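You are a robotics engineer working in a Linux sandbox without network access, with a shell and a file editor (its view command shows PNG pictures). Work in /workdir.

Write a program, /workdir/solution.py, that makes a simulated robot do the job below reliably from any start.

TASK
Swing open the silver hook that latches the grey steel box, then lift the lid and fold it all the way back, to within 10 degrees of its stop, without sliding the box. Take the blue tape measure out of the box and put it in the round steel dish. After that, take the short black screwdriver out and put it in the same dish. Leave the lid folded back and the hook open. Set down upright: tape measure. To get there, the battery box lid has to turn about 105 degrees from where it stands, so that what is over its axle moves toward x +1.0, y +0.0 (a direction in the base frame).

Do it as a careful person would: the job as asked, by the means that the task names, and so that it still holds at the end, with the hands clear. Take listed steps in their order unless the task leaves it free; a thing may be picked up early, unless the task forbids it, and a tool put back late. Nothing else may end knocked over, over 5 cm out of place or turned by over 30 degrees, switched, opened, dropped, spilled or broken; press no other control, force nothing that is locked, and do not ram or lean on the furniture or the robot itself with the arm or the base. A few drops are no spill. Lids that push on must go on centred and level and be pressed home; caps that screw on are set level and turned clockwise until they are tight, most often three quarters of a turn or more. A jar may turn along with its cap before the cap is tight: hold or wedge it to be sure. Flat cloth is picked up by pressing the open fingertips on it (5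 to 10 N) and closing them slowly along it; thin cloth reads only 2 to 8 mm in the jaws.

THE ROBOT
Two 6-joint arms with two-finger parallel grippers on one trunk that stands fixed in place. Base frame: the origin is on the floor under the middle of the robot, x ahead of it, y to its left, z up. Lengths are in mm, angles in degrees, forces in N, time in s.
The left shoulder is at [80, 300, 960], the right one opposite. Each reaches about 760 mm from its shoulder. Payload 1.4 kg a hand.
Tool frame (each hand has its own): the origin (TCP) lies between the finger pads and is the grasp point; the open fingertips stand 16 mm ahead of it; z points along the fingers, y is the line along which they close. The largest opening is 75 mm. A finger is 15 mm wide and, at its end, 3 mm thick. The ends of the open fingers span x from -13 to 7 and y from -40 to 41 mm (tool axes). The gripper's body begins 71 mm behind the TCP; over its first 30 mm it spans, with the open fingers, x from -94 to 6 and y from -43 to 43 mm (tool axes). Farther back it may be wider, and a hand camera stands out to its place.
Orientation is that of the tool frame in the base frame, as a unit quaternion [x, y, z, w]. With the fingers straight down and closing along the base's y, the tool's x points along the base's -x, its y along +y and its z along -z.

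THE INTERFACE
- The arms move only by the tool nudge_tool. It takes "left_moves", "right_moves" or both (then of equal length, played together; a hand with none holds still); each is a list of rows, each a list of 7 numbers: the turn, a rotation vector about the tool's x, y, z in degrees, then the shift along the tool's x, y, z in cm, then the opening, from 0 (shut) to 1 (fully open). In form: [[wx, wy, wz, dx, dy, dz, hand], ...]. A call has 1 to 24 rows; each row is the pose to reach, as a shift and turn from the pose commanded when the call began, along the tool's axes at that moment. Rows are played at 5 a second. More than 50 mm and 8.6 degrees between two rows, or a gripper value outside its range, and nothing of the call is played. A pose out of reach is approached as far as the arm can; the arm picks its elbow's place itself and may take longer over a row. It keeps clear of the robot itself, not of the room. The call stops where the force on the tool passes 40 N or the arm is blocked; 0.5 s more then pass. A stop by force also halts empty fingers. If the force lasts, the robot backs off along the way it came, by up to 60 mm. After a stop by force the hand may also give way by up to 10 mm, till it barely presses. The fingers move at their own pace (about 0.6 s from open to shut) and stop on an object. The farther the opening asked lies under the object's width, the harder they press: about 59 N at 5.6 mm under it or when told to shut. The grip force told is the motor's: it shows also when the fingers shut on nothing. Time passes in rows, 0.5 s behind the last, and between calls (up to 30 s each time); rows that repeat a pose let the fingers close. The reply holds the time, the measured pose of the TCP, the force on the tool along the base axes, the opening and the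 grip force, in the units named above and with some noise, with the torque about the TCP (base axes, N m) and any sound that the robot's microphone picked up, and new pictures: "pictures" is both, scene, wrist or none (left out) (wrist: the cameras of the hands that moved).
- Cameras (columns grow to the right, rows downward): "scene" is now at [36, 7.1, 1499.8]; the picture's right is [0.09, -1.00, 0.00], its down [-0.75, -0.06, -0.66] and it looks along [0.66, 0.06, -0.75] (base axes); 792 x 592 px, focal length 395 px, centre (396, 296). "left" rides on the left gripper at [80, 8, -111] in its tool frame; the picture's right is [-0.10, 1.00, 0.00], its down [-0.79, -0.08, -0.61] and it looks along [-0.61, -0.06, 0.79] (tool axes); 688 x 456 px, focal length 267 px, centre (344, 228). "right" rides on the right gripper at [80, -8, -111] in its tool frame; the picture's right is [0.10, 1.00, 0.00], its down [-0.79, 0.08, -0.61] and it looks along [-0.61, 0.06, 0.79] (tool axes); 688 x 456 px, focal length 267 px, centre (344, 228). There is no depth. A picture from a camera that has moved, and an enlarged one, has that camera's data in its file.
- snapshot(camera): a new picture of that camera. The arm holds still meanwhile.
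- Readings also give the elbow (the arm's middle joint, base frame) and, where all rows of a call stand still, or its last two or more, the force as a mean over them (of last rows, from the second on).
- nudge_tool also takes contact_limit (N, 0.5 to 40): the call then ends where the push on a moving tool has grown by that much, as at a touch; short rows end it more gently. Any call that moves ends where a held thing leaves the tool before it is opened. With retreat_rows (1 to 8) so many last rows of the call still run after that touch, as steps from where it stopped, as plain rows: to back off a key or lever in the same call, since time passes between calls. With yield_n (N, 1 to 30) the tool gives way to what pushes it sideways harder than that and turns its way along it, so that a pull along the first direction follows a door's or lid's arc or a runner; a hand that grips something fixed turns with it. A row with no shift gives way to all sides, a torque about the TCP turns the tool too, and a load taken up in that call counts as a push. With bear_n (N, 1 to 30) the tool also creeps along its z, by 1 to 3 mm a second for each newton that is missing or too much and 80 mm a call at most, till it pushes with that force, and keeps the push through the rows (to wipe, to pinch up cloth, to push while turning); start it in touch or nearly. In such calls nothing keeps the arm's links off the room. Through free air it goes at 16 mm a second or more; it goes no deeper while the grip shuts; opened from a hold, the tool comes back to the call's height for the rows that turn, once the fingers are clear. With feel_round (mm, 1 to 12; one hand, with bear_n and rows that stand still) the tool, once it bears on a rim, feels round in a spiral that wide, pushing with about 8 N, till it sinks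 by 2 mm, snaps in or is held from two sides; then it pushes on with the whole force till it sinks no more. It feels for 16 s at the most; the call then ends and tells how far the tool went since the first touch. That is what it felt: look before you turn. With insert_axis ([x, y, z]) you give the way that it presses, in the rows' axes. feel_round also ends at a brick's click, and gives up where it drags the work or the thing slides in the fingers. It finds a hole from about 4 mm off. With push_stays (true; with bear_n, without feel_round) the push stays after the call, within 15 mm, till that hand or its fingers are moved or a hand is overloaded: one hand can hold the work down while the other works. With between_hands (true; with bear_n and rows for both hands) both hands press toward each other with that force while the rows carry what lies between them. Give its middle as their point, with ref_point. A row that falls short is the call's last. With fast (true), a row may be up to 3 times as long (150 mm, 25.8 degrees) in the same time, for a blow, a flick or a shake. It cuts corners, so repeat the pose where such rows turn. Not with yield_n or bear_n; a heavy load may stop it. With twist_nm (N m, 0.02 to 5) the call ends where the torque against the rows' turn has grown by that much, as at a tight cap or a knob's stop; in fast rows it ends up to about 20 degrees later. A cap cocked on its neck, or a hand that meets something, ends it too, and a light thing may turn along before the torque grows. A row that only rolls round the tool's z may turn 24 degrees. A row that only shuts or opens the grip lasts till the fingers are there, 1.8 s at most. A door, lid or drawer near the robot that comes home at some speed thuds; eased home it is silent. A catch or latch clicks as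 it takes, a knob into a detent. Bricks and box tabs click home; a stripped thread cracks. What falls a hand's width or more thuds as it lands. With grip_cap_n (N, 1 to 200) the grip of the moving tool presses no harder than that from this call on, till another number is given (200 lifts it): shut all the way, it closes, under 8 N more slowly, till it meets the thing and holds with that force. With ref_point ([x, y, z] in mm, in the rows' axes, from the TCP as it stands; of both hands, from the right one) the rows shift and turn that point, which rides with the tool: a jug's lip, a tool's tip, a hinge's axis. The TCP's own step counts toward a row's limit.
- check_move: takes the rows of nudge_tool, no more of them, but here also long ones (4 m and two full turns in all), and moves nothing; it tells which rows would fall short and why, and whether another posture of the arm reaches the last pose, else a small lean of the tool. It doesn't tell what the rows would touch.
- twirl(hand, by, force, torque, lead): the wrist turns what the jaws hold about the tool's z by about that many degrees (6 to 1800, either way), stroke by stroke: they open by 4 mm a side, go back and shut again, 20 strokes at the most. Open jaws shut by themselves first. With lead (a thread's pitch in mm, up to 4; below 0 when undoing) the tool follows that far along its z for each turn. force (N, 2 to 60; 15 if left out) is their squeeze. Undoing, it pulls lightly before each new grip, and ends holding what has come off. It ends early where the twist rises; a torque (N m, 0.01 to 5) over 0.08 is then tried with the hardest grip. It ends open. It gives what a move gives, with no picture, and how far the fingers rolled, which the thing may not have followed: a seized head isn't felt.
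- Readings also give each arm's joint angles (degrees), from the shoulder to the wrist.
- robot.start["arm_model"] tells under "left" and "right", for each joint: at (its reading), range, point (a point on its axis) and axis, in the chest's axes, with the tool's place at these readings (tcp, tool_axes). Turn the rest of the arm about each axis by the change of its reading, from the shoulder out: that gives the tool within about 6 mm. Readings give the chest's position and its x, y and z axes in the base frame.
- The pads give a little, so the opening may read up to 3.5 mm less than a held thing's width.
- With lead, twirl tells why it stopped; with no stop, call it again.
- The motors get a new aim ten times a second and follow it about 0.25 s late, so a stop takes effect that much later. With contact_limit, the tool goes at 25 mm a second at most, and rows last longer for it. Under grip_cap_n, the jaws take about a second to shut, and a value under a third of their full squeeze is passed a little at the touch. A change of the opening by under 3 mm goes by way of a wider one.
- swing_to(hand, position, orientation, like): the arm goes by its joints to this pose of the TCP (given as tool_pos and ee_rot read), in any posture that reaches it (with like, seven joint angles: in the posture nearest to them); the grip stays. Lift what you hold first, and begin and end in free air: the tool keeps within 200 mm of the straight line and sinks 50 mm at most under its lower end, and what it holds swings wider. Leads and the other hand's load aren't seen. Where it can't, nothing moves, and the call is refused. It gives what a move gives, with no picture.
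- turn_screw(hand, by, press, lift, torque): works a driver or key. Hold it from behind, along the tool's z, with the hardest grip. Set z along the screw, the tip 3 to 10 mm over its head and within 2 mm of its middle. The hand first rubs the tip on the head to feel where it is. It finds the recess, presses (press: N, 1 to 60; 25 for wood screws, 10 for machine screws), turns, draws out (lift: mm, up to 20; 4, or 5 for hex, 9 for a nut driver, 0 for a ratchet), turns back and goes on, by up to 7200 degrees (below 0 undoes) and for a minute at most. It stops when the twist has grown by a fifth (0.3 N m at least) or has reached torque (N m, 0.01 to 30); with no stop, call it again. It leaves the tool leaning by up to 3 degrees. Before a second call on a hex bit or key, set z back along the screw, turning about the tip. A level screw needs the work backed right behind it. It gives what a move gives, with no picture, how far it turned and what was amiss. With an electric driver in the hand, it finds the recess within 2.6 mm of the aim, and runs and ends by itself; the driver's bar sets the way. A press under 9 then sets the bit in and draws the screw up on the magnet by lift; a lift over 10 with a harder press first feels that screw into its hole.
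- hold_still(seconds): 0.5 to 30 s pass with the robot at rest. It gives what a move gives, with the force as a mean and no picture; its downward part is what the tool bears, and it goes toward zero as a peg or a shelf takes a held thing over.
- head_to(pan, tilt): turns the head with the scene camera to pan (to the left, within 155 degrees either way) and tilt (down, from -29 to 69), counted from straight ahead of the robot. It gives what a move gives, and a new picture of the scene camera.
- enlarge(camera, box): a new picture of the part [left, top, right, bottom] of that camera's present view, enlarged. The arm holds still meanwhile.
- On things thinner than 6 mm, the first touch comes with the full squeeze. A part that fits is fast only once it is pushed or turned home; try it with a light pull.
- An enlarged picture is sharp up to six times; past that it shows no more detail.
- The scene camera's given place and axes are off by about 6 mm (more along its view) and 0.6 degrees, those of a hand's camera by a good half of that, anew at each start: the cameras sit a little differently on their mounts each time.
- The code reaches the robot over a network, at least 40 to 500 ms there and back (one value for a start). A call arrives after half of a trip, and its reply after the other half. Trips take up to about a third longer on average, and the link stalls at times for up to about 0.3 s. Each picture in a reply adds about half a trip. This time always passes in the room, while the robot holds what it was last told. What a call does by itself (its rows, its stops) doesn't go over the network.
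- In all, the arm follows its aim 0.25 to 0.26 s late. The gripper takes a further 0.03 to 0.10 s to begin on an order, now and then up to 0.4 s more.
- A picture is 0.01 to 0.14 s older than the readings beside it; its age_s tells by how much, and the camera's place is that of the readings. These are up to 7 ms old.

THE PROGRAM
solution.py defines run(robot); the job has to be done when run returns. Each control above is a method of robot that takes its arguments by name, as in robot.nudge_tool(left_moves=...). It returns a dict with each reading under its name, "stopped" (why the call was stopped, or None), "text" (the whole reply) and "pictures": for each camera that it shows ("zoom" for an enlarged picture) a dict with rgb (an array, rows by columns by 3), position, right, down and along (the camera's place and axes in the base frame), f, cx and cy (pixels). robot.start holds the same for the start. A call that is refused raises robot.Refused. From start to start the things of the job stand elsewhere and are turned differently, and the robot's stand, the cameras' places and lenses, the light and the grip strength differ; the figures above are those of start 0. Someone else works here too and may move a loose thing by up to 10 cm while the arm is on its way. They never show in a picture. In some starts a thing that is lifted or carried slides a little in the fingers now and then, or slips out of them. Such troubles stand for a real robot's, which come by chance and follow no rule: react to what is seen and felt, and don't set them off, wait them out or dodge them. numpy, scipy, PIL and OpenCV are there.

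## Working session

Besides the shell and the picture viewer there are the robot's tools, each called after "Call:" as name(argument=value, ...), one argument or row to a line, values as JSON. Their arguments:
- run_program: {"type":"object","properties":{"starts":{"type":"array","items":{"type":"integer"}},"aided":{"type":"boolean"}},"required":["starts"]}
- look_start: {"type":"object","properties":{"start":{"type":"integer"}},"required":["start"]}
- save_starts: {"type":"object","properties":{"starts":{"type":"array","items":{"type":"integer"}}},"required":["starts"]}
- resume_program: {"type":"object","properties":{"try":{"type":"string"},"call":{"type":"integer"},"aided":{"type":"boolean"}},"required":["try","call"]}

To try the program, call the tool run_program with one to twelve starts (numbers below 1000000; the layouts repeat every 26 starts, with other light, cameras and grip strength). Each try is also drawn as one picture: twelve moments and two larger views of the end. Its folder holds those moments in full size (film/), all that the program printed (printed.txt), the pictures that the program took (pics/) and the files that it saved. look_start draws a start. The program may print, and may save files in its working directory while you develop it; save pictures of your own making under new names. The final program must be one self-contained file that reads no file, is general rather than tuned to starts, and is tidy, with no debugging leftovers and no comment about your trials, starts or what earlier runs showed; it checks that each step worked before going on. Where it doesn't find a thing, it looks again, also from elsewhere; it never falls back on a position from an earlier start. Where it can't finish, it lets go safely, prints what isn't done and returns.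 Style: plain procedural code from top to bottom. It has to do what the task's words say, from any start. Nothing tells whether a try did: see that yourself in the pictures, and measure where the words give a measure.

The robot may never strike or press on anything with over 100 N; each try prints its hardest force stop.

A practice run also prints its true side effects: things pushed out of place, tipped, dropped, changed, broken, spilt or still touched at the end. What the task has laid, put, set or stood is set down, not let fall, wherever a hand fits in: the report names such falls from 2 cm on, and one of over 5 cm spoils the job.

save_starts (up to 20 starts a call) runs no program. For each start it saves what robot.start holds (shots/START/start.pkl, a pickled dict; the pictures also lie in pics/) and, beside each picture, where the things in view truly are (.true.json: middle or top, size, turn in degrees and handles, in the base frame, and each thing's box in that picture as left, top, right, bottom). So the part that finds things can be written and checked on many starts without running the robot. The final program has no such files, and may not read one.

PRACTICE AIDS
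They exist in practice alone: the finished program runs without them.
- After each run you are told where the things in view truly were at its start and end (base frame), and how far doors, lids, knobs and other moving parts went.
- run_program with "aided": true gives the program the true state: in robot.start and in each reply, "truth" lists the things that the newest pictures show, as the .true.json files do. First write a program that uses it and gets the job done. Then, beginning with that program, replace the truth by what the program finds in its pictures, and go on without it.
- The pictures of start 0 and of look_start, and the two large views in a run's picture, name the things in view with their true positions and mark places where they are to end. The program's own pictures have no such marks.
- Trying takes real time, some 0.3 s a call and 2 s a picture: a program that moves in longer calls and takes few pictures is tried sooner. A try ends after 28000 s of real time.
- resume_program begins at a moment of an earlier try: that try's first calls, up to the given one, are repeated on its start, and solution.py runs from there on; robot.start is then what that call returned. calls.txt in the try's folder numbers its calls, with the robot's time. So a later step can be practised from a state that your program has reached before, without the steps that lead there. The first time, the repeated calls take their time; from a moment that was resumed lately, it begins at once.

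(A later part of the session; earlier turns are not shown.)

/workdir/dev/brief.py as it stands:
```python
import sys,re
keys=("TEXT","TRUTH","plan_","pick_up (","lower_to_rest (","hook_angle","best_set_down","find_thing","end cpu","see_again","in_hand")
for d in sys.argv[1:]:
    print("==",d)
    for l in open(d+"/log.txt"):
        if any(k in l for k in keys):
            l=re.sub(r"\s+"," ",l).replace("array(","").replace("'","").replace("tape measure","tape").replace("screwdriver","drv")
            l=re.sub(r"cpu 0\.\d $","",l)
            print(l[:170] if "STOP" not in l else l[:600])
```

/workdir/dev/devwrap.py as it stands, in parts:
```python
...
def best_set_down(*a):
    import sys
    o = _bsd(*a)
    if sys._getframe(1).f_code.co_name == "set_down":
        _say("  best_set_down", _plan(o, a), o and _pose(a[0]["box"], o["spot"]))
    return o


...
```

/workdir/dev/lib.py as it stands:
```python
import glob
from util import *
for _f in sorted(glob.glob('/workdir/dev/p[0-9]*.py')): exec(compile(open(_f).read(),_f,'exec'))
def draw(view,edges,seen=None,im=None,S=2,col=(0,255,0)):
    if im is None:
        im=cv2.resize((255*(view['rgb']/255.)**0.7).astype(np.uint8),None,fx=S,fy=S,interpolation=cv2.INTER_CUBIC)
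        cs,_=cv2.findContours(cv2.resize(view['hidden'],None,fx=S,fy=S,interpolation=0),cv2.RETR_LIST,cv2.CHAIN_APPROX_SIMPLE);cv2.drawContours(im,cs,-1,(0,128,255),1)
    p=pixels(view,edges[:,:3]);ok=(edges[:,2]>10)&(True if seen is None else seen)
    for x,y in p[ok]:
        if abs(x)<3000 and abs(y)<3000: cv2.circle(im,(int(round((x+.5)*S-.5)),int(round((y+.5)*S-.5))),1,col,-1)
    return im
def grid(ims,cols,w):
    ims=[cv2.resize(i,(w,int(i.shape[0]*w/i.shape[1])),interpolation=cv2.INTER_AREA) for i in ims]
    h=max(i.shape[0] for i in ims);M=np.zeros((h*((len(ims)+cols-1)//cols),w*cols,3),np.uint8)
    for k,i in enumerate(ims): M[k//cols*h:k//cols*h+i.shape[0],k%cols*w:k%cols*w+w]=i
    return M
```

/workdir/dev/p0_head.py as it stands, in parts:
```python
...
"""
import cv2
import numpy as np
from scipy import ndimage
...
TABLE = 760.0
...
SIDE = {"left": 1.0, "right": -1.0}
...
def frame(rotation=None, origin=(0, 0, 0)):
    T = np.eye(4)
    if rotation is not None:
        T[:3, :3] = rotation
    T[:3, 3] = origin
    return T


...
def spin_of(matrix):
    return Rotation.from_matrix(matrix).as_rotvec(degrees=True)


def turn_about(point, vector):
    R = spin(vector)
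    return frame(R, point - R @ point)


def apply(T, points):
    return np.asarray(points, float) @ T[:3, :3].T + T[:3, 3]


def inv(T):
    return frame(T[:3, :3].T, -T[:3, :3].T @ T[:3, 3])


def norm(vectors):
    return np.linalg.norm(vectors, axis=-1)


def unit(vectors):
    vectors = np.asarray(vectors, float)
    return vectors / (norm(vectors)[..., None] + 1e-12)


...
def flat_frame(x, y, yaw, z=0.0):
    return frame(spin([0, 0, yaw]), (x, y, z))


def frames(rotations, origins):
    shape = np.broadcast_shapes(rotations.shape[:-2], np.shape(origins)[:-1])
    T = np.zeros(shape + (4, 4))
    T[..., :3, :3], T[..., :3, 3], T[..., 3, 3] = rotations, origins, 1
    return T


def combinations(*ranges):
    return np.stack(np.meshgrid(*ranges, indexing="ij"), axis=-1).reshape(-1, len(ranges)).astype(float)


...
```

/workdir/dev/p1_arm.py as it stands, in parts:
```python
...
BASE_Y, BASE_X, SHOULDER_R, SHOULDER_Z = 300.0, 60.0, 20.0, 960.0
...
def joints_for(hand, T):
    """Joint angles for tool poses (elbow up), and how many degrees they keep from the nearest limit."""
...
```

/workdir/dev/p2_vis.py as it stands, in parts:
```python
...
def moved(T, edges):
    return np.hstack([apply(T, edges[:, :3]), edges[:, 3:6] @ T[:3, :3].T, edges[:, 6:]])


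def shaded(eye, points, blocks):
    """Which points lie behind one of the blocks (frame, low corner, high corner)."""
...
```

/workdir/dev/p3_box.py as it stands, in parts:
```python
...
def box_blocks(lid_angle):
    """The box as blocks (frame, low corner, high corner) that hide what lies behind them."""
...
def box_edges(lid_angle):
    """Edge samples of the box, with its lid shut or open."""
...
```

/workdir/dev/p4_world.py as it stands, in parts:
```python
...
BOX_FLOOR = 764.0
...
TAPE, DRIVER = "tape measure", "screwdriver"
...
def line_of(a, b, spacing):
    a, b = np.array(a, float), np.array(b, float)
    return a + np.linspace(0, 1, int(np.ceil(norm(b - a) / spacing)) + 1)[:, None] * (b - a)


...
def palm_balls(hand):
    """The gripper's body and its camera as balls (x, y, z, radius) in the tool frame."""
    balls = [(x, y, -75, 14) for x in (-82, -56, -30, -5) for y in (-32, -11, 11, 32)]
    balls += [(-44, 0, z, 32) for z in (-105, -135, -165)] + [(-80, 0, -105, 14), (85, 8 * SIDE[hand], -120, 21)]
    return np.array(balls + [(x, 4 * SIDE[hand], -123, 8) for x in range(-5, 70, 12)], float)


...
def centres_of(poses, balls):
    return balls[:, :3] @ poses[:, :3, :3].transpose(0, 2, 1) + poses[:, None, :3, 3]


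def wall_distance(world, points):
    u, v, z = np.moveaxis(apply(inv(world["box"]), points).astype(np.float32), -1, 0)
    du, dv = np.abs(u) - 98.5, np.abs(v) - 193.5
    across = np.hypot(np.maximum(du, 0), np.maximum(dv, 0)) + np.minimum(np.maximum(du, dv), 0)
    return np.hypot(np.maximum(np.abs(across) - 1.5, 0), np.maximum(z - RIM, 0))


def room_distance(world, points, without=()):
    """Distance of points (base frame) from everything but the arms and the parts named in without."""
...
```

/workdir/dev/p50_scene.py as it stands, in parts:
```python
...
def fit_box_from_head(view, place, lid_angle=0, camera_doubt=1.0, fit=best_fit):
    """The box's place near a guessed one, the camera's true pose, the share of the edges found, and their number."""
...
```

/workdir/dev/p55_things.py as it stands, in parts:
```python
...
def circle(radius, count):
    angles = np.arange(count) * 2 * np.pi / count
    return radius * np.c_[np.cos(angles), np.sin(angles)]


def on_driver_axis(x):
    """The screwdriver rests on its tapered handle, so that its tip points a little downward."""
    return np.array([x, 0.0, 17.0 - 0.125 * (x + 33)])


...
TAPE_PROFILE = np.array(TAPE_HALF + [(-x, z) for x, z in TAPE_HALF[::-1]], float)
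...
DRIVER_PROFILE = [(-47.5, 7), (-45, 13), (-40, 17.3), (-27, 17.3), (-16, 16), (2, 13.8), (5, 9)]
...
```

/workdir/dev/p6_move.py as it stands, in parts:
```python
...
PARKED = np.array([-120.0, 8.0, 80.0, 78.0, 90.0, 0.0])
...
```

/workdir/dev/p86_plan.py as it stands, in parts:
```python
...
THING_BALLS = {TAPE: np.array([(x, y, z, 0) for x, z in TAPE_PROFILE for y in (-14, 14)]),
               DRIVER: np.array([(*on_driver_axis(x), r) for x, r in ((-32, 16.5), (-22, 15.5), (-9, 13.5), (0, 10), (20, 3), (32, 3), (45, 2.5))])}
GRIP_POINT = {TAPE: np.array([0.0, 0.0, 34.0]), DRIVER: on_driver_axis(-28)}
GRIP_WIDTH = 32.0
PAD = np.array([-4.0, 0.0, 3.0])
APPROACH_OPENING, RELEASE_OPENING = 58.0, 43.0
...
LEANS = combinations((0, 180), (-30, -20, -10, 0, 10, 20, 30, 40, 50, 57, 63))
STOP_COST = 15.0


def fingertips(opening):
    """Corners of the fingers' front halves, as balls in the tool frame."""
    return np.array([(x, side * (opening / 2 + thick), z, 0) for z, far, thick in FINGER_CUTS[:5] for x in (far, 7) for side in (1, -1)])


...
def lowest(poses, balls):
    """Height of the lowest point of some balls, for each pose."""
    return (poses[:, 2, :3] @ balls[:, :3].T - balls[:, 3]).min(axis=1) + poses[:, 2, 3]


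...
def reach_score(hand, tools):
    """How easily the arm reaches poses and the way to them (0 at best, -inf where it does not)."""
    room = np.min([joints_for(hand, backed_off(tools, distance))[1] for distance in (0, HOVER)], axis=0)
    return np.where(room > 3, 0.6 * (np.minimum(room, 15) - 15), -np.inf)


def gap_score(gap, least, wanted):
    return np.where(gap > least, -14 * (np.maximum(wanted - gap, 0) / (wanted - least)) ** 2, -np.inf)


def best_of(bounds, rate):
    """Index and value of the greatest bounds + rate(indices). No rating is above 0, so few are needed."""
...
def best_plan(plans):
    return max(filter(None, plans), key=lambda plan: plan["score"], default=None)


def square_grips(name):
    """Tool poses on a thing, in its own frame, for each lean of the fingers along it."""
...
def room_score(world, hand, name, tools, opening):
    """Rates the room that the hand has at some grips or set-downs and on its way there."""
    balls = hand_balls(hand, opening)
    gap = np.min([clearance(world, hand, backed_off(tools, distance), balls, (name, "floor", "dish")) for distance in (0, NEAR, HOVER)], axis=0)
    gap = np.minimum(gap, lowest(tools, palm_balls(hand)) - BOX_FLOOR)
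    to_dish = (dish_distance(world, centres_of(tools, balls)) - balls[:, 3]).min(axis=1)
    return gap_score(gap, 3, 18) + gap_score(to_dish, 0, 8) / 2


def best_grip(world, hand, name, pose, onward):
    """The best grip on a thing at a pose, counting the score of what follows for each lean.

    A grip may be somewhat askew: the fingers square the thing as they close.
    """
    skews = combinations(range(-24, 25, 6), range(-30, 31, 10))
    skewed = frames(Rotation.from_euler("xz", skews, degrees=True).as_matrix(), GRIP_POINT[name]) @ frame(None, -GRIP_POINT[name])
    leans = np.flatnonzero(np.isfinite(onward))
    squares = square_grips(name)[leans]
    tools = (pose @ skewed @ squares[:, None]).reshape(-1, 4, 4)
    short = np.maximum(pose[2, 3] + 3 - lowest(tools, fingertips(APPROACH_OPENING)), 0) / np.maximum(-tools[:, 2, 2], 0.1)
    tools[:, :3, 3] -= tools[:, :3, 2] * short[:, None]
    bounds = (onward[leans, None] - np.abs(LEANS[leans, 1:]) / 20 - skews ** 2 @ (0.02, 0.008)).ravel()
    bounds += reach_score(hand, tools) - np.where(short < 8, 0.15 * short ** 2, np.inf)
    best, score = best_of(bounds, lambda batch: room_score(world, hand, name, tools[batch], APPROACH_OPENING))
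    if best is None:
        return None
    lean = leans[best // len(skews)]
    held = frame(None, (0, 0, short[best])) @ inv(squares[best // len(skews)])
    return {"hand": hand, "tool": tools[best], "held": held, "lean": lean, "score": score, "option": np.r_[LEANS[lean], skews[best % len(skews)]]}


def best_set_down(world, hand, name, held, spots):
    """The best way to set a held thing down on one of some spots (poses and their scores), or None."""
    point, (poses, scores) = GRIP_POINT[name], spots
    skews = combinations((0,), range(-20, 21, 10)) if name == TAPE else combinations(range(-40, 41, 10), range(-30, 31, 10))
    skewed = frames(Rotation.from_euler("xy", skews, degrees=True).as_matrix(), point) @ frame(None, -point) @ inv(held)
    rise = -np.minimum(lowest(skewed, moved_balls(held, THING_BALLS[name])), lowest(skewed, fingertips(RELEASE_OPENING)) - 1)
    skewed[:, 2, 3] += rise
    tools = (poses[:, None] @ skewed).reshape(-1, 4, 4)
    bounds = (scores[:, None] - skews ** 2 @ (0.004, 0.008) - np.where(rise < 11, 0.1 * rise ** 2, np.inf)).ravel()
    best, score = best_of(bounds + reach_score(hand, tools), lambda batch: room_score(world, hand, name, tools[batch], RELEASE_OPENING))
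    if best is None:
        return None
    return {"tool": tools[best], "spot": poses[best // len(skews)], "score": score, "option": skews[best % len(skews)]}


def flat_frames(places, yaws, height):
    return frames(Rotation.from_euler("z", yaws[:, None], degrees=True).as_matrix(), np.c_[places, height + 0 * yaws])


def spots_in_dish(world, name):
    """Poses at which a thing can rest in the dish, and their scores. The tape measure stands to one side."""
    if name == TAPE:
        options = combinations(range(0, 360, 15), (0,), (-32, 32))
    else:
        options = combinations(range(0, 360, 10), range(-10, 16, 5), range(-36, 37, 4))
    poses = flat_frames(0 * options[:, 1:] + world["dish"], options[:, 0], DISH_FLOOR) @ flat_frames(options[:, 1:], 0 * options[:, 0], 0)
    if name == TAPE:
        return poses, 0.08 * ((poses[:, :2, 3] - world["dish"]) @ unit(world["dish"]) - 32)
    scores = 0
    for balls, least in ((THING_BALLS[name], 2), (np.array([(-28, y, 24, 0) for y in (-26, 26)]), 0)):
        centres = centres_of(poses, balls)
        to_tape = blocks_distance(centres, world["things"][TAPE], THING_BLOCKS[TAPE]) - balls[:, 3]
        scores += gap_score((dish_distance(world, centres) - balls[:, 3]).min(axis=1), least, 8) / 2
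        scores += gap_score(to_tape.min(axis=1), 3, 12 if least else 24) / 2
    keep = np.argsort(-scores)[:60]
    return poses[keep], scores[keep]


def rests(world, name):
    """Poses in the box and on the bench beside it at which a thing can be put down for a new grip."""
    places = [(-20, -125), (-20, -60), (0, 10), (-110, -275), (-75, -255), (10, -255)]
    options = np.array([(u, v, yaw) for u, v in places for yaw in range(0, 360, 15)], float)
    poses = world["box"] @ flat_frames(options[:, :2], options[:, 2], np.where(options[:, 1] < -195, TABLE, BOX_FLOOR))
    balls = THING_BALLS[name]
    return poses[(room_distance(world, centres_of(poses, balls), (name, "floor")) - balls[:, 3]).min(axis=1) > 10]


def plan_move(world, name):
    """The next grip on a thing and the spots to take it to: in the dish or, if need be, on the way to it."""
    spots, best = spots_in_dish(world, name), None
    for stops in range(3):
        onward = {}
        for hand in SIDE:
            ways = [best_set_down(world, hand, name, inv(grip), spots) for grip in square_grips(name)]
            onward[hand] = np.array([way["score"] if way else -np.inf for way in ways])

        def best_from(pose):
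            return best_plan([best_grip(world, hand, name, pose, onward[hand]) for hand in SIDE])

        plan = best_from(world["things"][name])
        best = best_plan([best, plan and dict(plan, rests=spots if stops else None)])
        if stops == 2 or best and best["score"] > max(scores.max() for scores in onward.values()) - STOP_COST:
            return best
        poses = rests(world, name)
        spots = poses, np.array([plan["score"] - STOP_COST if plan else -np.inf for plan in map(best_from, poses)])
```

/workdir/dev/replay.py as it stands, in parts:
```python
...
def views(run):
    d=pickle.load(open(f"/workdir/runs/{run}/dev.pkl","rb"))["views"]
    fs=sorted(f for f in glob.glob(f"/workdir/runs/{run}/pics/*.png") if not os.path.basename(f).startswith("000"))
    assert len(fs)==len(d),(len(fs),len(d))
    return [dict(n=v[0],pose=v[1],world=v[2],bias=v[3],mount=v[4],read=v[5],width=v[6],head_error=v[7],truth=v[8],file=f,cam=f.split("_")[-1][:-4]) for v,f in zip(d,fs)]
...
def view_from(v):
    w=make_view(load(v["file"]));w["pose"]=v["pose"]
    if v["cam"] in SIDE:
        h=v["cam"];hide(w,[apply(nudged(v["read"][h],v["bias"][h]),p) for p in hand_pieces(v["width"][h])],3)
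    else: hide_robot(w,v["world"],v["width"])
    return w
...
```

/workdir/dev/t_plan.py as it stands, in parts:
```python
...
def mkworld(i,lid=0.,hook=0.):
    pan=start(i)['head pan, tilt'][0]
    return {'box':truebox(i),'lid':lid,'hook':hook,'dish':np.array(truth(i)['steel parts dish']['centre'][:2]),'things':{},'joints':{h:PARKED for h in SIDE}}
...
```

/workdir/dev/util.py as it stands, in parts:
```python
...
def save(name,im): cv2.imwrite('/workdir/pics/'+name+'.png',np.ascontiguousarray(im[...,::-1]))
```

```bash
cd /workdir/runs; python ../dev/brief.py 012_start29 012_start39 | cut -c1-200; grep -n "find_dish\|fit_box" 012_start46/log.txt | cut -c1-150
```

```text
== 012_start29
[9 22s] TRUTH {hook: 0.0,  lid: -0.0, stee: [-19, -447, 760, -160] tilt 0, box: [610.0, 0.0, 0.0]} 
[14 37s] plan_hook {hand: left, score: 27.2, option: [0.0, 65.0, 20.0], rest: False} 
[14 37s] plan_hook {hand: right, score: 27.2, option: [0.0, 65.0, 20.0], rest: False} 
[30 72s] TRUTH {hook: 70.0, stee: [-20, -447, 760, -160] tilt 0, box: [611.0, 0.0, 0.0]} 
[30 72s] hook_angle 70.14596356398451 
[30 72s] plan_lid {hand: left, score: -0.9, option: [0.0, 85.0, 90.0, 0.0, 95.0], rest: False} 
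[30 72s] plan_lid None 
[51 120s] TRUTH { lid: 105.0, tape: [-11, -50, 764, -90] tilt 1, stub: [-11, 60, 764, -90] tilt 0} 
[57 133s] find_thing (tape, [-10.3, -50.3, 764. , 92.7])) cpu 1.2 
[57 133s] find_thing (drv, None) cpu 2.1 
[59 139s] find_thing (drv, None) cpu 1.6 
[61 143s] find_thing (drv, None) cpu 5.8 
[63 152s] find_thing (drv, None) cpu 2.4 
[67 166s] find_thing (drv, [-10.3, 60.4, 764. , -90.6])) cpu 2.3 
[67 166s] plan_move {hand: right, score: -26.8, option: [180.0, -20.0, -18.0, 10.0], rest: False} cpu 14.3 
[71 194s] see_again (tape, [-10.3, -49.9, 764. , 91. ])) 
[74 199s] see_again (tape, [-10.7, -46.6, 764. , 90.6])) 
[79 209s] pick_up (True, tape) cpu 2.2 
[79 209s] best_set_down {score: -10.4, option: [0.0, 0.0], rest: False} [ -47.1 -432.5 774. 45.2] 
[82 216s] TRUTH {tape: [-64, -448, 910, -135] tilt 6} 
[84 220s] TRUTH {tape: [-54, -435, 814, -135] tilt 3} 
[85 222s] best_set_down {score: -10.5, option: [0.0, 0.0], rest: False} [ -46.5 -452.1 774. -74.8] 
[88 231s] TRUTH {tape: [-57, -438, 901, 105] tilt 4} 
[90 235s] TRUTH {tape: [-54, -450, 809, 105] tilt 2} 
[97 244s] lower_to_rest (np.float64(-2.012962914255354), planned, [ -50.2, -458.5, 812.2, -74.8])) 
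[102 252s] TRUTH {tape: [-49, -459, 774, 106] tilt 1} 
[102 252s] see_again (tape, [ -47.9, -455.3, 774. , -74. ])) 
[102 252s] plan_move None cpu 38.2 
[109 298s] find_thing (drv, None) cpu 2.9 
[111 303s] find_thing (drv, None) cpu 1.5 
[113 307s] find_thing (drv, None) cpu 5.0 
[115 315s] find_thing (drv, None) cpu 2.3 
[119 329s] find_thing (drv, [-10.3, 60.3, 764. , -90.6])) cpu 3.0 
[119 329s] plan_move None cpu 28.7 
[119 329s] end cpu 143 
== 012_start39
[9 19s] TRUTH {hook: 0.0,  lid: -0.0, stee: [-67, -365, 760, 55] tilt 0, box: [510.0, 0.0, 0.0]} 
[14 32s] plan_hook {hand: left, score: 25.8, option: [-10.0, 65.0, 20.0], rest: False} 
[14 32s] plan_hook {hand: right, score: 26.8, option: [0.0, 65.0, 20.0], rest: False} 
[33 65s] TRUTH {hook: 70.0} 
[33 65s] hook_angle 68.94669769829198 
[33 65s] plan_lid {hand: left, score: -1.8, option: [0.0, 75.0, 90.0, 0.0, 95.0], rest: False} 
[33 65s] plan_lid {hand: right, score: -3.8, option: [20.0, 75.0, -90.0, 0.0, 95.0], rest: False} 
[57 117s] TRUTH { lid: 105.0, tape: [-11, -50, 764, -90] tilt 1, stub: [-11, 60, 764, -90] tilt 0, stee: [-68, -365, 760, 55] tilt 0, box: [511.0, 0.0, 0.0]} 
[63 128s] find_thing (tape, [ -9.7, -50.1, 764. , 92.3])) cpu 1.2 
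[63 128s] find_thing (drv, [ -9.8, 58.8, 764. , -90.4])) cpu 1.9 
[63 128s] plan_move {hand: right, score: -1.2, option: [0.0, 10.0, -6.0, 0.0], rest: False} 
[67 141s] see_again (tape, [ -9.8, -49.6, 764. , 89.4])) 
[70 145s] see_again (tape, [-10.1, -51.9, 764. , 89.6])) 
[75 153s] pick_up (True, tape) cpu 2.5 
[75 153s] best_set_down {score: -0.0, option: [0.0, 0.0], rest: False} [ -42. -382.5 774. 44.9] 
[77 157s] TRUTH {tape: [-47, -362, 907, -133] tilt 10} 
[79 161s] TRUTH {tape: [-51, -382, 797, -134] tilt 4} 
[87 170s] lower_to_rest (np.float64(-2.347277815050461), planned, [ -48.3, -395.8, 810.3, -135.1])) 
[92 175s] TRUTH {tape: [-44, -386, 774, -134] tilt 1} 
[92 175s] see_again (tape, [ -44.7, -390.6, 774. , 46.7])) 
[92 175s] plan_move {hand: right, score: -13.9, option: [180.0, 40.0, 0.0, 0.0], rest: False} cpu 7.3 
[95 188s] see_again (drv, [-10.1, 62.8, 764. , -90.8])) 
[98 192s] TRUTH {stub: [-59, 13, 764, -79] tilt 0} 
[98 192s] see_again (drv, None) 
[99 195s] pick_up (False, drv) cpu 2.6 
[106 210s] find_thing (drv, None) cpu 2.3 
[108 214s] find_thing (drv, None) cpu 1.7 
[110 217s] find_thing (drv, None) cpu 4.8 
[112 224s] find_thing (drv, None) cpu 2.6 
[116 238s] find_thing (drv, [-57.1, 13.7, 764. , -80. ])) cpu 2.6 
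[116 238s] plan_move None cpu 41.5 
[123 283s] find_thing (drv, None) cpu 2.8 
[125 287s] find_thing (drv, None) cpu 1.7 
[127 290s] find_thing (drv, None) cpu 4.7 
[129 297s] find_thing (drv, None) cpu 2.5 
[133 310s] find_thing (drv, [-57.3, 13. , 764. , -80.1])) cpu 2.0 
[133 310s] plan_move None cpu 39.8 
[133 310s] end cpu 158 
9:[8 20s]   fit_box_from_head (array([-284.1, -312.9,   91.4]), 0.45, 306, ()) cpu 0.5
10:[8 20s]   fit_box_from_head (array([-286.3, -310.3,  -87.9]), 0.43, 327, ()) cpu 0.5
11:[8 20s]   fit_box_from_head (array([1050.5, -450.8,    0.1]), 0.24, 358, ()) cpu 0.4
12:[8 20s]   fit_box_from_head (array([1044.8, -449.5, -180.3]), 0.25, 315, ()) cpu 0.4
13:[8 20s]   fit_box_from_head (array([ 187.8, -710.3,    0.3]), 0.89, 121, ()) cpu 0.2
14:[8 20s]   fit_box_from_head (array([ 187.8, -710.3, -179.9]), 0.9, 139, ()) cpu 0.3
17:[10 27s]   fit_box_from_head (array([ 187.8, -710.2, -180.1]), 0.84, 141, ()) cpu 1.0
18:[10 27s]   fit_box_from_head (array([ 188.1, -710.4,   -0.1]), 0.9, 123, ()) cpu 0.9
20:[11 31s]   find_dish False cpu 0.3
22:[12 34s]   find_dish False cpu 0.3
24:[13 36s]   find_dish False cpu 0.3
26:[14 39s]   find_dish False cpu 0.2
28:[15 41s]   find_dish False cpu 0.3
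```

```bash
cd /workdir/dev; cat t_plan.py | head -30; python - <<'EOF'
from replay import *
import time
for run,pose in (("012_start29",(-10,60,-90)),("012_start39",(-57,13,-80))):
    w=views(run)[-1]["world"];w=dict(w,joints={h:PARKED for h in SIDE})
    w["things"][DRIVER]=w["box"]@flat_frame(*pose,764)
    spots=spots_in_dish(w,DRIVER);print(run,"spots",spots[1][:60:10])
    for h in SIDE:
        ways=[best_set_down(w,h,DRIVER,inv(g),spots) for g in square_grips(DRIVER)]
        print(h,"down",np.array([x["score"] if x else -99 for x in ways]).round().astype(int).tolist())
        out=[]
        for k in range(len(LEANS)):
            on=np.full(len(LEANS),-np.inf);on[k]=0
            p=best_grip(w,h,DRIVER,w["things"][DRIVER],on);out.append(round(p["score"]) if p else -99)
        print(h,"grip",out)
print(LEANS.T.astype(int).tolist())
EOF
```

```text
from lib import *
import time
def mkworld(i,lid=0.,hook=0.):
    pan=start(i)['head pan, tilt'][0]
    return {'box':truebox(i),'lid':lid,'hook':hook,'dish':np.array(truth(i)['steel parts dish']['centre'][:2]),'things':{},'joints':{h:PARKED for h in SIDE}}
UNIQ=[0,1,3,4,5,6,8,11,15,17,19,20,21,22]
if __name__=='__main__':
  print(tool_at('left',PARKED)[:3,3],joints_for('left',tool_at('left',PARKED)))
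  for i in UNIQ:
    w=mkworld(i);t=time.time()
    print(i,[(p['hand'],round(p['score']),p['option']) for p in [plan_hook(w,h) for h in SIDE] if p],'|',[(p['hand'],round(p['score']),p['option']) for p in [plan_lid(w,h) for h in SIDE] if p],'%.1f'%(time.time()-t))
012_start29 spots [-0.   -1.04 -1.69 -2.25 -3.15 -3.39]
left down [-99, -99, -99, -99, -99, -99, -99, -99, -99, -99, -99, -99, -99, -99, -99, -99, -99, -99, -99, -99, -99, -99]
left grip [-99, -99, -99, -99, -99, -99, -99, -99, -99, -99, -99, -99, -99, -99, -99, -99, -99, -99, -99, -99, -99, -99]
right down [-99, -99, -99, -99, -99, -99, -99, -99, -99, -99, -99, -99, -99, -27, -32, -99, -99, -99, -99, -99, -99, -32]
right grip [-99, -99, -99, -99, -99, -99, -99, -99, -99, -99, -99, -99, -99, -99, -99, -99, -99, -99, -99, -99, -99, -99]
012_start39 spots [ 0.    0.   -0.04 -0.13 -0.2  -0.41]
left down [-99, -99, -99, -99, -99, -99, -99, -99, -99, -99, -99, -99, -99, -99, -99, -99, -99, -99, -99, -99, -99, -99]
left grip [-99, -99, -99, -99, -99, -99, -99, -99, -99, -99, -99, -99, -99, -99, -99, -99, -99, -99, -99, -99, -99, -99]
right down [-15, -10, -10, -9, -8, -6, -6, -5, -4, -8, -8, -15, -10, -10, -11, -8, -7, -7, -8, -9, -12, -14]
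right grip [-99, -99, -99, -99, -99, -99, -99, -99, -99, -99, -99, -99, -99, -99, -99, -99, -99, -99, -99, -99, -99, -99]
[[0, 0, 0, 0, 0, 0, 0, 0, 0, 0, 0, 180, 180, 180, 180, 180, 180, 180, 180, 180, 180, 180], [-30, -20, -10, 0, 10, 20, 30, 40, 50, 57, 63, -30, -20, -10, 0, 10, 20, 30, 40, 50, 57, 63]]
```

```bash
cd /workdir/dev; cp p86_plan.py old_p86.txt; python - <<'EOF'
def sub(fn, a, b, n=1):
    s=open(fn).read(); assert s.count(a)>=1,(fn,a); open(fn,"w").write(s.replace(a,b) if n==0 else s.replace(a,b,n))
def cut(fn,a,b,new):
    s=open(fn).read(); i=s.index(a); j=s.index(b,i) if b else len(s); open(fn,"w").write(s[:i]+new+s[j:])
cut("p86_plan.py","def best_grip(","def best_set_down(",'''def surface_points(name):
    """Points all over a thing, in its own frame."""
    if name == DRIVER:
        places = np.arange(-47.5, 47, 2.5)
        radii = np.interp(places, *np.transpose(DRIVER_PROFILE + [(5.1, 2.5)]))
        return np.vstack([circle(r, 12) @ np.eye(3)[1:] + on_driver_axis(x) for x, r in zip(places, radii)])
    ring = np.vstack([line_of(a, b, 6)[1:] for a, b in zip(np.roll(TAPE_PROFILE, 1, axis=0), TAPE_PROFILE)]) - (0, 31)
    layers = [(1.0, 0), (1.0, 14), (1.0, -14)] + [(scale, y) for scale in (0.75, 0.5, 0.25) for y in (16.3, -16.3)]
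    return np.vstack([np.insert(ring * scale + (0, 31), 1, y, axis=1) for scale, y in layers])


@functools.cache
def grip_table(name, opening):
    """The ways to close the fingers on a thing from an opening, in the thing's frame, and how well each holds.

    A grip may be askew. It is firm if the fingers square the thing as they close; the others serve only to drag it.
    """
    options = combinations(range(len(LEANS)), range(-30, 31, 6), range(-90, 91, 15), range(len(GRIP_SHIFTS[name])))
    leans, skews, shifts = options[:, 0].astype(int), options[:, 1:3], GRIP_SHIFTS[name][options[:, 3].astype(int)]
    points, turns = GRIP_POINT[name] + shifts, Rotation.from_euler("xz", skews, degrees=True).as_matrix()
    squares = frames(np.eye(3), shifts) @ square_grips(name)[leans]
    skewed = frames(turns, points) @ frames(np.eye(3), -points)
    tools = skewed @ squares
    short = np.maximum(2.5 - lowest(tools, fingertips(opening)), 0) / np.maximum(-tools[:, 2, 2], 0.1)
    back = frames(np.eye(3), short[:, None] * (0, 0, -1))
    tools, squares = tools @ back, squares @ back
    depth = points[:, 2] - lowest(squares, fingertips(opening))
    keep = depth > 3.5
    x, y, z = np.moveaxis(((surface_points(name) - tools[keep, None, :3, 3]) @ tools[keep, :3, :3]).astype(np.float32), -1, 0)
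    passed = (z < 18) & (x < 9 + 0.15 * (16 - z)) & (x > -11 - 1.05 * (16 - z))
    slack = np.full(len(tools), -1.0)
    slack[keep] = opening / 2 - np.abs(y * passed).max(axis=1)
    scores = gap_score(slack, 3, 11) / 2 + gap_score(depth, 3.5, 12) - np.abs(LEANS[leans, 1]) / 20 - norm(shifts) / 6
    scores -= 0.02 * skews[:, 0] ** 2 + np.interp(np.abs(skews[:, 1]), (0, 15, 30, 60, 90), (0, 2, 8, 14, 8))
    keep = np.isfinite(scores)
    return {"tools": tools[keep], "squares": squares[keep], "leans": leans[keep], "yaws": skews[keep, 1], "scores": scores[keep],
            "options": np.c_[LEANS[leans], options[:, 1:], depth][keep]}


def best_grip(world, hand, name, pose, onward, yaw_limit=30, least=-np.inf):
    """The best grip on a thing at a pose, counting the score of what follows for each lean."""
    plans = []
    for opening in OPENINGS:
        table = grip_table(name, opening)
        bounds = table["scores"] + onward[table["leans"]]
        rows = np.flatnonzero((np.abs(table["yaws"]) <= yaw_limit) & (table["scores"] > least) & np.isfinite(bounds))
        rows = rows[joints_for(hand, pose @ table["tools"][rows])[1] > 3]
        palm = palm_balls(hand)
        rows = rows[(wall_distance(world, centres_of(pose @ table["tools"][rows], palm)) - palm[:, 3] > LEAST_GAP).all(axis=1)]
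        tools = pose @ table["tools"][rows]
        best, score = best_of(bounds[rows] + reach_score(hand, tools), lambda batch: room_score(world, hand, name, tools[batch], opening))
        if best is not None:
            row = rows[best]
            plans.append({"hand": hand, "tool": tools[best], "held": inv(table["squares"][row]), "opening": opening, "score": score,
                          "yaw": table["yaws"][row], "option": table["options"][row]})
    return best_plan(plans)


''')
sub("p86_plan.py",'''GRIP_WIDTH = 32.0
''','''GRIP_SHIFTS = {TAPE: np.array([(0, 0, 0), (0, 0, 11), (0, 0, 20.0)]), DRIVER: np.array([(0, 0, 0), (12, 0, -1.5)])}
OPENINGS = (46.0, 58.0, 75.0)
LEAST_GAP = 2.0
''')
sub("p86_plan.py","gap_score(gap, 3, 18)","gap_score(gap, LEAST_GAP, 18)")
sub("p0_head.py","import cv2\n","import functools\n\nimport cv2\n")
EOF
cat > t_map.py <<'EOF'
from t_plan import *
import sys
for name in (TAPE,DRIVER):
    t=time.time();print(name,[(len(grip_table(name,o)["scores"]),(np.abs(grip_table(name,o)["yaws"])<=30).sum()) for o in OPENINGS],time.time()-t)
us=range(-78,79,13)
for i in map(int,sys.argv[1:]):
    w=mkworld(i,105.,70.)
    for name,v0 in ((TAPE,-50),(DRIVER,60)):
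        for dv,yaw in ((0,-90),(-50,-80),(50,-100)):
            out=[];t=time.time()
            for u in us:
                P=w["box"]@flat_frame(u,v0+dv,yaw,764)
                if (wall_distance(w,apply(P,surface_points(name))).min()<0.5): out.append("   x");continue
                p=best_plan([best_grip(w,h,name,P,np.zeros(22)) for h in SIDE])
                q=p or best_plan([best_grip(w,h,name,P,np.zeros(22),90) for h in SIDE])
                out.append("%4d"%p["score"] if p else (" d%2d"%-q["score"] if q else "   ."))
            print("L%-2d %s %4d"%(i,name[:4],v0+dv),"".join(out),"%.1f"%(time.time()-t))
EOF
python t_map.py 0 1 3 4 6 21
```

```text
tape measure [(262, np.int64(262)), (1590, np.int64(1590)), (3814, np.int64(3478))] 1.28584623336792
screwdriver [(790, np.int64(752)), (1246, np.int64(1130)), (2136, np.int64(1100))] 0.38121986389160156
L0  tape  -50  d27 d21 -22  -5  -1   0   0   0  -1  -3 -12 -34   . 3.7
L0  tape -100    x   . d18  -9  -1  -1  -1  -2  -2  -3  -9 -23   x 2.8
L0  tape    0    x d26 -22  -6  -2   0   0   0  -2  -3  -9 -27   x 2.9
L0  scre   60  d33 d28 -19  -5   0  -1  -1  -1  -1  -4 -10 -21   . 2.0
L0  scre   10    x d31 d22 -10  -2  -1  -1  -1  -1  -1  -8 -16 -41 1.9
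L0  scre  110    .   . -19  -5  -4  -1  -1  -1  -1  -5 -11 -24   x 1.8
L1  tape  -50    . d21 -14  -5  -1  -1  -1  -2  -2  -4 -12 -34   . 3.8
L1  tape -100    x d25 -20  -8  -3  -2   0  -1  -2  -3  -9 -23   x 3.0
L1  tape    0    x -29 -12  -3  -1  -1  -1  -1  -2  -3  -9 -24   x 2.9
L1  scre   60  d31 d23 -16  -5  -2  -2  -3  -3  -3  -7 -12 -21   . 2.7
L1  scre   10    x -26 -11  -5  -3  -2  -1  -2  -3  -4 -11 -20 -41 3.1
L1  scre  110    . -31 -12  -5  -3  -2  -1  -1  -1  -4 -11 -24   x 2.6
L3  tape  -50    .   .   . -12  -8  -8  -6  -7  -9 -10 -14 -34   . 1.7
L3  tape -100    x   . d31 -22  -8  -7  -7  -8  -9 -10 -15 -31   x 1.4
L3  tape    0    x   .   . -20  -8  -5  -5  -5  -5  -7 -11 -24   x 1.8
L3  scre   60    . d35   . d28 -17 -13 -11 -14 -22 -29 -36 -47   . 1.6
L3  scre   10    x   .   . d30 -13  -8 -10 -11 -13 -20 -22 -30 -41 1.5
L3  scre  110    .   .   . -21 -13 -12 -14 -17 -22 -29 -34   .   x 1.2
L4  tape  -50    .   . -20 -13 -13  -7 -10  -8  -9 -10 -18 -41   . 2.5
L4  tape -100    x -28 -13  -7  -5  -4  -4  -4  -4  -6 -15 -30   x 2.5
L4  tape    0    x -40 -19  -8  -2  -1  -1  -1  -2  -3  -9 -23   x 2.7
L4  scre   60    . -22 -15  -7  -5  -4  -4  -4  -4  -7 -12 -21   . 2.8
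L4  scre   10    x -24 -11  -5  -3  -2  -2  -2  -2  -5 -11 -22   . 2.9
L4  scre  110    .   . -35 -19 -15  -8 -10 -16 -14 -16 -25 -35   x 2.5
L6  tape  -50  d24 -34 -12  -3   0   0   0   0   0  -3 -12 -34   . 6.9
L6  tape -100    x -38 -17  -8  -1  -1  -1  -1  -2  -3  -9 -23   x 3.7
L6  tape    0    x -23  -9  -3   0   0   0   0   0  -2  -9 -28   x 4.5
L6  scre   60  d30 -29 -13  -5   0   0  -1  -1  -1  -4 -10 -21 d33 3.3
L6  scre   10    x d28 -15  -5  -1   0   0   0  -1  -1  -8 -16 -41 3.6
L6  scre  110    . -22 -11  -3  -2   0   0   0  -1  -5 -11 -24   x 3.5
L21 tape  -50  d27 d22 -12  -3   0   0   0  -1  -1  -3 -12 -34   . 3.8
L21 tape -100    x -38 -17  -6  -1  -1  -1  -1  -2  -3  -9 -23   x 2.6
L21 tape    0    x -27  -9  -3  -1   0   0   0   0  -3 -13 d50   x 3.7
L21 scre   60  d30 -31 -13  -5   0   0  -1  -1  -1  -4 -12 -25   . 1.8
L21 scre   10    x d28 -16  -5  -1   0   0   0  -1  -3 -11 -20 -41 1.9
L21 scre  110    . -24 -12  -3  -2   0   0   0  -1  -4 -12 -34   x 2.0
```

```bash
cd /workdir/dev; cat > t_ahead.py <<'EOF'
from t_plan import *
import sys
print("dir rel. to radial:",list(range(0,360,30)))
for i in map(int,sys.argv[1:]):
    w=mkworld(i,105.,70.);t=time.time()
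    w["things"][DRIVER]=w["box"]@flat_frame(-10,60,-90,764)
    hand=min(SIDE,key=lambda h:norm(w["dish"]-(60,300*SIDE[h])));r=w["dish"]-(60,300*SIDE[hand]);a0=np.degrees(np.arctan2(r[1],r[0]))
    A=[];B=[];C=[]
    for a in range(0,360,30):
        P=flat_frame(*w["dish"],a0+a-90,774)@flat_frame(0,32,0)
        l=dict(w,things={**w["things"],TAPE:P});sp=spots_in_dish(l,DRIVER)
        on={h:np.array([x["score"] if x else -np.inf for x in [best_set_down(l,h,DRIVER,inv(g),sp) for g in square_grips(DRIVER)]]) for h in SIDE}
        d=best_plan([best_grip(l,h,DRIVER,l["things"][DRIVER],on[h]) for h in SIDE])
        A.append(max(o.max() for o in on.values()));B.append(d["score"] if d else -99)
        sp=(np.array([P,P@flat_frame(0,0,180)]),np.zeros(2))
        on={h:np.array([x["score"] if x else -np.inf for x in [best_set_down(w,h,TAPE,inv(g),sp) for g in square_grips(TAPE)]]) for h in SIDE}
        d=best_plan([best_grip(w,h,TAPE,w["box"]@flat_frame(-11,-50,-90,764),on[h]) for h in SIDE]);C.append(d["score"] if d else -99)
    f=lambda L:"".join("%4d"%max(x,-99) for x in L)
    print("L%-2d %s r=%d %.0fs\n  down  "%(i,hand,norm(r),time.time()-t),f(A),"\n  direct",f(B),"\n  tape  ",f(C))
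EOF
(timeout 560 python t_ahead.py 3 21 0 > /tmp/a1.txt &  timeout 560 python t_ahead.py 17 1 4 20 > /tmp/a2.txt; wait); cat /tmp/a1.txt /tmp/a2.txt
```

```text
dir rel. to radial: [0, 30, 60, 90, 120, 150, 180, 210, 240, 270, 300, 330]
L3  right r=550 84s
  down     -7  -7  -7  -7  -8 -15 -25 -13  -8  -7  -7  -7 
  direct  -23 -23 -23 -23 -23 -29 -99 -29 -23 -23 -23 -23 
  tape    -99 -29 -27 -27 -23 -14 -99 -14 -23 -27 -27 -29
L21 right r=722 28s
  down    -99 -19  -9 -17 -99 -99 -99 -99 -99 -16 -10 -17 
  direct  -99 -99 -99 -99 -99 -99 -99 -99 -99 -99 -99 -99 
  tape    -99 -99 -99 -99 -99 -99 -99 -99 -99 -99 -99 -99
L0  right r=493 144s
  down     -6  -6  -6  -6  -8 -10 -10  -8  -7  -7  -7  -6 
  direct  -11 -11 -16 -33 -99 -23 -13 -11 -11 -12 -11 -12 
  tape    -99  -2  -2  -6 -99 -99  -2  -2  -2 -99 -99 -99
dir rel. to radial: [0, 30, 60, 90, 120, 150, 180, 210, 240, 270, 300, 330]
L17 right r=559 80s
  down     -6  -6  -6  -7  -9 -14 -28 -14  -9  -7  -6  -6 
  direct  -99 -99 -99 -99 -99 -99 -99 -99 -99 -99 -99 -99 
  tape    -99 -99 -99 -99 -99 -99 -99 -99 -99 -99 -99 -99
L1  right r=469 96s
  down     -7  -7  -7  -7  -7 -10 -12 -10  -8  -7  -7  -7 
  direct  -13 -11 -11 -11 -11 -12 -19 -12 -11 -11 -11 -11 
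  tape    -99  -4  -2  -1  -1  -1  -1  -1  -1  -1  -2  -4
L4  right r=287 143s
  down     -7  -8  -8  -7  -7  -8  -8  -7  -7  -7  -8  -7 
  direct  -21 -17 -16 -16 -16 -16 -16 -17 -17 -17 -17 -17 
  tape    -13 -13 -13 -13 -13 -13 -13 -13 -13 -13 -13 -13
L20 right r=198 169s
  down    -12  -9  -9  -9  -6  -8  -8  -7  -6  -9  -6  -6 
  direct  -19 -13 -13 -14 -11  -9  -9 -10 -11 -14 -11 -14 
  tape      0   0   0  -1  -1   0   0   0  -3  -1   0   0
```

```bash
cd /workdir/dev; python - <<'EOF'
def sub(fn, a, b, n=1):
    s=open(fn).read(); assert s.count(a)>=1,(fn,a); open(fn,"w").write(s.replace(a,b) if n==0 else s.replace(a,b,n))
def cut(fn,a,b,new):
    s=open(fn).read(); i=s.index(a); j=s.index(b,i) if b else len(s); open(fn,"w").write(s[:i]+new+s[j:])
sub("p86_plan.py",'''        return poses, 0.08 * ((poses[:, :2, 3] - world["dish"]) @ unit(world["dish"]) - 32)
''','''        away = unit(min((world["dish"] - (BASE_X, side * BASE_Y) for side in SIDE.values()), key=norm))
        bearings = np.degrees(np.arccos(np.clip(unit(poses[:, :2, 3] - world["dish"]) @ away, -1, 1)))
        return poses, -0.15 * np.abs(bearings - 55)
''')
sub("p86_plan.py",'''The tape measure stands to one side."""''','''

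    The tape measure stands to one side and away from the arm, which leaves the way free for the screwdriver.
    """''')
sub("p86_plan.py",'''and their scores. 

''','''and their scores.

''')
cut("p86_plan.py","def rests(",None,'''def rests(world, name):
    """Poses in the box and on the bench beside it at which a thing can be put down for a new grip."""
    places = [(-10, -125), (-10, -60), (0, 10), (-110, -270), (-75, -255), (10, -255)]
    options = np.array([(u, v, yaw) for u, v in places for yaw in range(0, 180 if name == TAPE else 360, 15)], float)
    poses = world["box"] @ flat_frames(options[:, :2], options[:, 2], np.where(options[:, 1] < -195, TABLE, BOX_FLOOR))
    balls = THING_BALLS[name]
    return poses[(room_distance(world, centres_of(poses, balls), (name, "floor")) - balls[:, 3]).min(axis=1) > 10]


def plan_move(world, name):
    """The next grip on a thing and the spots to take it to: in the dish or, if need be, on the way to it."""
    spots, best = spots_in_dish(world, name), None
    if not any(best_grip(world, hand, name, world["things"][name], ANY_LEAN) for hand in SIDE):
        return None
    for stops in range(3):
        onward = {}
        for hand in SIDE:
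            ways = [best_set_down(world, hand, name, inv(grip), spots) for grip in square_grips(name)]
            onward[hand] = np.array([way["score"] if way else -np.inf for way in ways])

        def best_from(pose, least=-np.inf):
            return best_plan([best_grip(world, hand, name, pose, onward[hand], least=least) for hand in SIDE])

        plan = best_from(world["things"][name])
        best = best_plan([best, plan and dict(plan, rests=spots if stops else None)])
        if stops == 2 or best and best["score"] > max(scores.max() for scores in onward.values()) - 2 * STOP_COST:
            return best
        poses = rests(world, name)
        scores = np.array([plan["score"] - STOP_COST if plan else -np.inf for plan in (best_from(pose, -10) for pose in poses)])
        spots = poses, scores
        if name == TAPE:
            spots = np.concatenate([poses, poses @ flat_frame(0, 0, 180)]), np.tile(scores, 2)


def plan_drag(world, name):
    """A grip on a thing that lies where it cannot be gripped firmly, and the way to drag it to where it can."""
    pose = world["things"][name]
    plan = best_plan([best_grip(world, hand, name, pose, ANY_LEAN, yaw_limit=90) for hand in SIDE])
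    if plan is None:
        return None
    hand, point, balls = plan["hand"], apply(pose, GRIP_POINT[name]), THING_BALLS[name]
    squared = turn_about(point, (0, 0, plan["yaw"] * (abs(plan["yaw"]) <= 45))) @ pose
    drags = []
    for du, dv, turn in combinations((-60, -30, 0, 30, 60), (-40, 0, 40), (-30, 0, 30)):
        shift = world["box"][:3, :3] @ (du, dv, 0)
        moves = np.array([frame(None, share * shift) @ turn_about(point, (0, 0, share * turn)) for share in (0.25, 0.5, 0.75, 1)])
        gaps = (room_distance(world, centres_of(moves @ squared, balls), (name, "floor")) - balls[:, 3]).min(axis=1)
        score = (reach_score(hand, moves @ plan["tool"]) + room_score(world, hand, name, moves @ plan["tool"], plan["opening"])).min()
        if gaps.min() > 0 and gaps[-1] > 10 and np.isfinite(score) and apply(inv(world["box"]), point + shift)[0] > -115:
            after = best_plan([best_grip(world, other, name, moves[-1] @ squared, ANY_LEAN, least=-10) for other in SIDE])
            drags.append(after and dict(plan, moves=moves, score=after["score"] + score / 3 - abs(turn) / 15 - norm(shift) / 40))
    return best_plan(drags)
''')
sub("p86_plan.py","STOP_COST = 15.0\n","ANY_LEAN = np.zeros(len(LEANS))\nSTOP_COST = 15.0\n")
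EOF
cat > t_carry.py <<'EOF'
from t_plan import *
import sys
def sim(w,name,log):
    for k in range(4):
        t=time.time();p=plan_move(w,name)
        if p is None:
            p=plan_drag(w,name)
            if p is None: log.append("NONE");return False
            pt=apply(w["things"][name],GRIP_POINT[name])
            w["things"][name]=p["moves"][-1]@turn_about(pt,(0,0,p["yaw"]*(abs(p["yaw"])<=45)))@w["things"][name]
            S=inv(w["box"])@w["things"][name]
            log.append("drag %s %.0f %s->(%d,%d,%d) %.0fs"%(p["hand"][0],p["score"],p["option"].astype(int).tolist(),S[0,3],S[1,3],spin_of(S[:3,:3])[2],time.time()-t));continue
        way=best_set_down(w,p["hand"],name,p["held"],p["rests"] or spots_in_dish(w,name))
        if way is None: log.append("no way");return False
        w["things"][name]=way["spot"];S=inv(w["box"])@way["spot"]
        log.append("%s %.0f o%d%s->(%d,%d,%d) %.0f %.0fs"%(p["hand"][0],p["score"],p["opening"],str(p["option"].astype(int).tolist()).replace(" ",""),S[0,3],S[1,3],spin_of(S[:3,:3])[2],way["score"],time.time()-t))
        if p["rests"] is None: return True
if __name__=="__main__":
  for i in map(int,sys.argv[1:]):
    w=mkworld(i,105.,70.)
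    w["things"]={TAPE:w["box"]@flat_frame(-11,-50,-90,764),DRIVER:w["box"]@flat_frame(-10,60,-90,764)}
    for name in (TAPE,DRIVER):
        log=[];sim(w,name,log);print("L%d"%i,name[:4]," | ".join(log),flush=True)
EOF
(timeout 570 python t_carry.py 3 21 0 5 8 11 15 > /tmp/a1.txt 2>&1 &  timeout 570 python t_carry.py 17 1 4 20 6 19 22 > /tmp/a2.txt 2>&1; wait); cat /tmp/a1.txt /tmp/a2.txt
```

```text
L3 tape r -28 o58[180,20,18,0,2,15]->(3,-424,135) -5 3s
L3 scre r -23 o58[180,50,6,-15,0,10]->(-36,-468,140) -9 7s
L21 tape l -42 o58[0,40,0,0,0,17]->(-110,-270,-45) -40 5s | r -21 o58[0,57,6,0,1,12]->(-39,-404,-14) -13 1s
L21 scre l -66 o75[180,0,0,-30,1,12]->(-110,-270,0) -48 10s | r -22 o58[0,30,0,0,0,13]->(-20,-355,-45) -21 4s
L0 tape l -3 o58[0,30,6,0,0,16]->(-50,-297,-14) -1 2s
L0 scre l -14 o58[180,30,6,0,0,10]->(-77,-343,130) -9 12s
L5 tape r -1 o58[0,10,0,0,0,14]->(-78,-397,0) -0 1s
L5 scre r -10 o58[180,20,0,0,0,13]->(-92,-350,-149) -9 8s
L8 tape r -13 o58[0,50,6,15,1,16]->(-83,-392,-14) -2 1s
L8 scre r -21 o58[180,40,6,-15,0,10]->(-85,-343,-165) -9 4s
L11 tape r -2 o75[180,0,6,0,0,13]->(-4,-328,180) -0 2s
L11 scre r -15 o58[180,30,0,0,0,13]->(-21,-377,135) -14 15s
L15 tape r -2 o58[180,10,6,0,0,14]->(-18,-345,180) -0 1s
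L15 scre r -14 o58[180,40,0,0,0,13]->(-32,-397,145) -12 14s
L17 tape l -26 o58[0,40,12,0,0,17]->(-110,-270,-45) -20 12s | r -4 o58[0,30,6,0,0,16]->(25,-376,-30) -1 1s
L17 scre l -47 o58[180,0,12,0,0,7]->(-110,-270,29) -32 22s | r -8 o58[0,30,0,0,0,13]->(14,-424,0) -7 6s
L1 tape r -3 o58[180,10,6,0,0,14]->(12,-450,-165) -2 1s
L1 scre r -11 o58[180,30,6,0,0,10]->(-12,-407,-140) -7 7s
L4 tape r -14 o75[180,20,6,-15,2,15]->(17,-315,-165) -0 2s
L4 scre r -17 o58[180,50,6,0,0,10]->(15,-368,154) -10 15s
L20 tape r -1 o58[180,0,0,0,0,13]->(-83,-428,-29) -1 2s
L20 scre r -14 o58[180,20,0,0,0,13]->(-45,-392,-70) -13 15s
L6 tape r -3 o58[0,40,0,0,0,17]->(-90,-391,-14) -1 1s
L6 scre r -10 o58[180,20,0,0,0,13]->(-91,-342,-165) -9 6s
L19 tape r -5 o58[0,10,6,0,0,14]->(-18,-352,-59) -4 1s
L19 scre r -11 o58[180,20,6,0,0,10]->(-66,-363,89) -7 7s
L22 tape r -0 o58[180,0,0,0,0,13]->(-28,-275,180) -0 2s
L22 scre r -11 o58[180,20,0,0,0,13]->(-44,-321,145) -10 14s
```

```bash
cd /workdir/dev; ls ../runs/012_start46/pics/*.png | head; python - <<'EOF'
from replay import *
from PIL import Image
V=views("012_start46");v=[x for x in V if x["cam"]=="zoom"][0]
view=view_from(v);ims=[]
for yaw in (0,180):
    pl,cam,sh,n=fit_box_from_head(view,(188,-710,yaw));print(pl,sh,n)
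    c=inv(flat_frame(*pl))@cam;e=box_edges(0)
    ims.append(draw(view,moved(inv(c),e),~shaded(c[:3,3],e[:,:3],box_blocks(0))))
Image.fromarray(np.hstack([np.asarray(i) for i in ims])).save("../pics/l20.png")
EOF
```

```text
../runs/012_start46/pics/000_left.png
../runs/012_start46/pics/000_right.png
../runs/012_start46/pics/000_scene.png
../runs/012_start46/pics/010_scene.png
../runs/012_start46/pics/011_scene.png
../runs/012_start46/pics/012_zoom.png
../runs/012_start46/pics/013_scene.png
../runs/012_start46/pics/014_scene.png
../runs/012_start46/pics/015_scene.png
../runs/012_start46/pics/016_scene.png
[ 188.21 -710.3    -0.14] 0.9024390243902439 123
[ 187.92 -710.12  179.86] 0.8439716312056738 141
```

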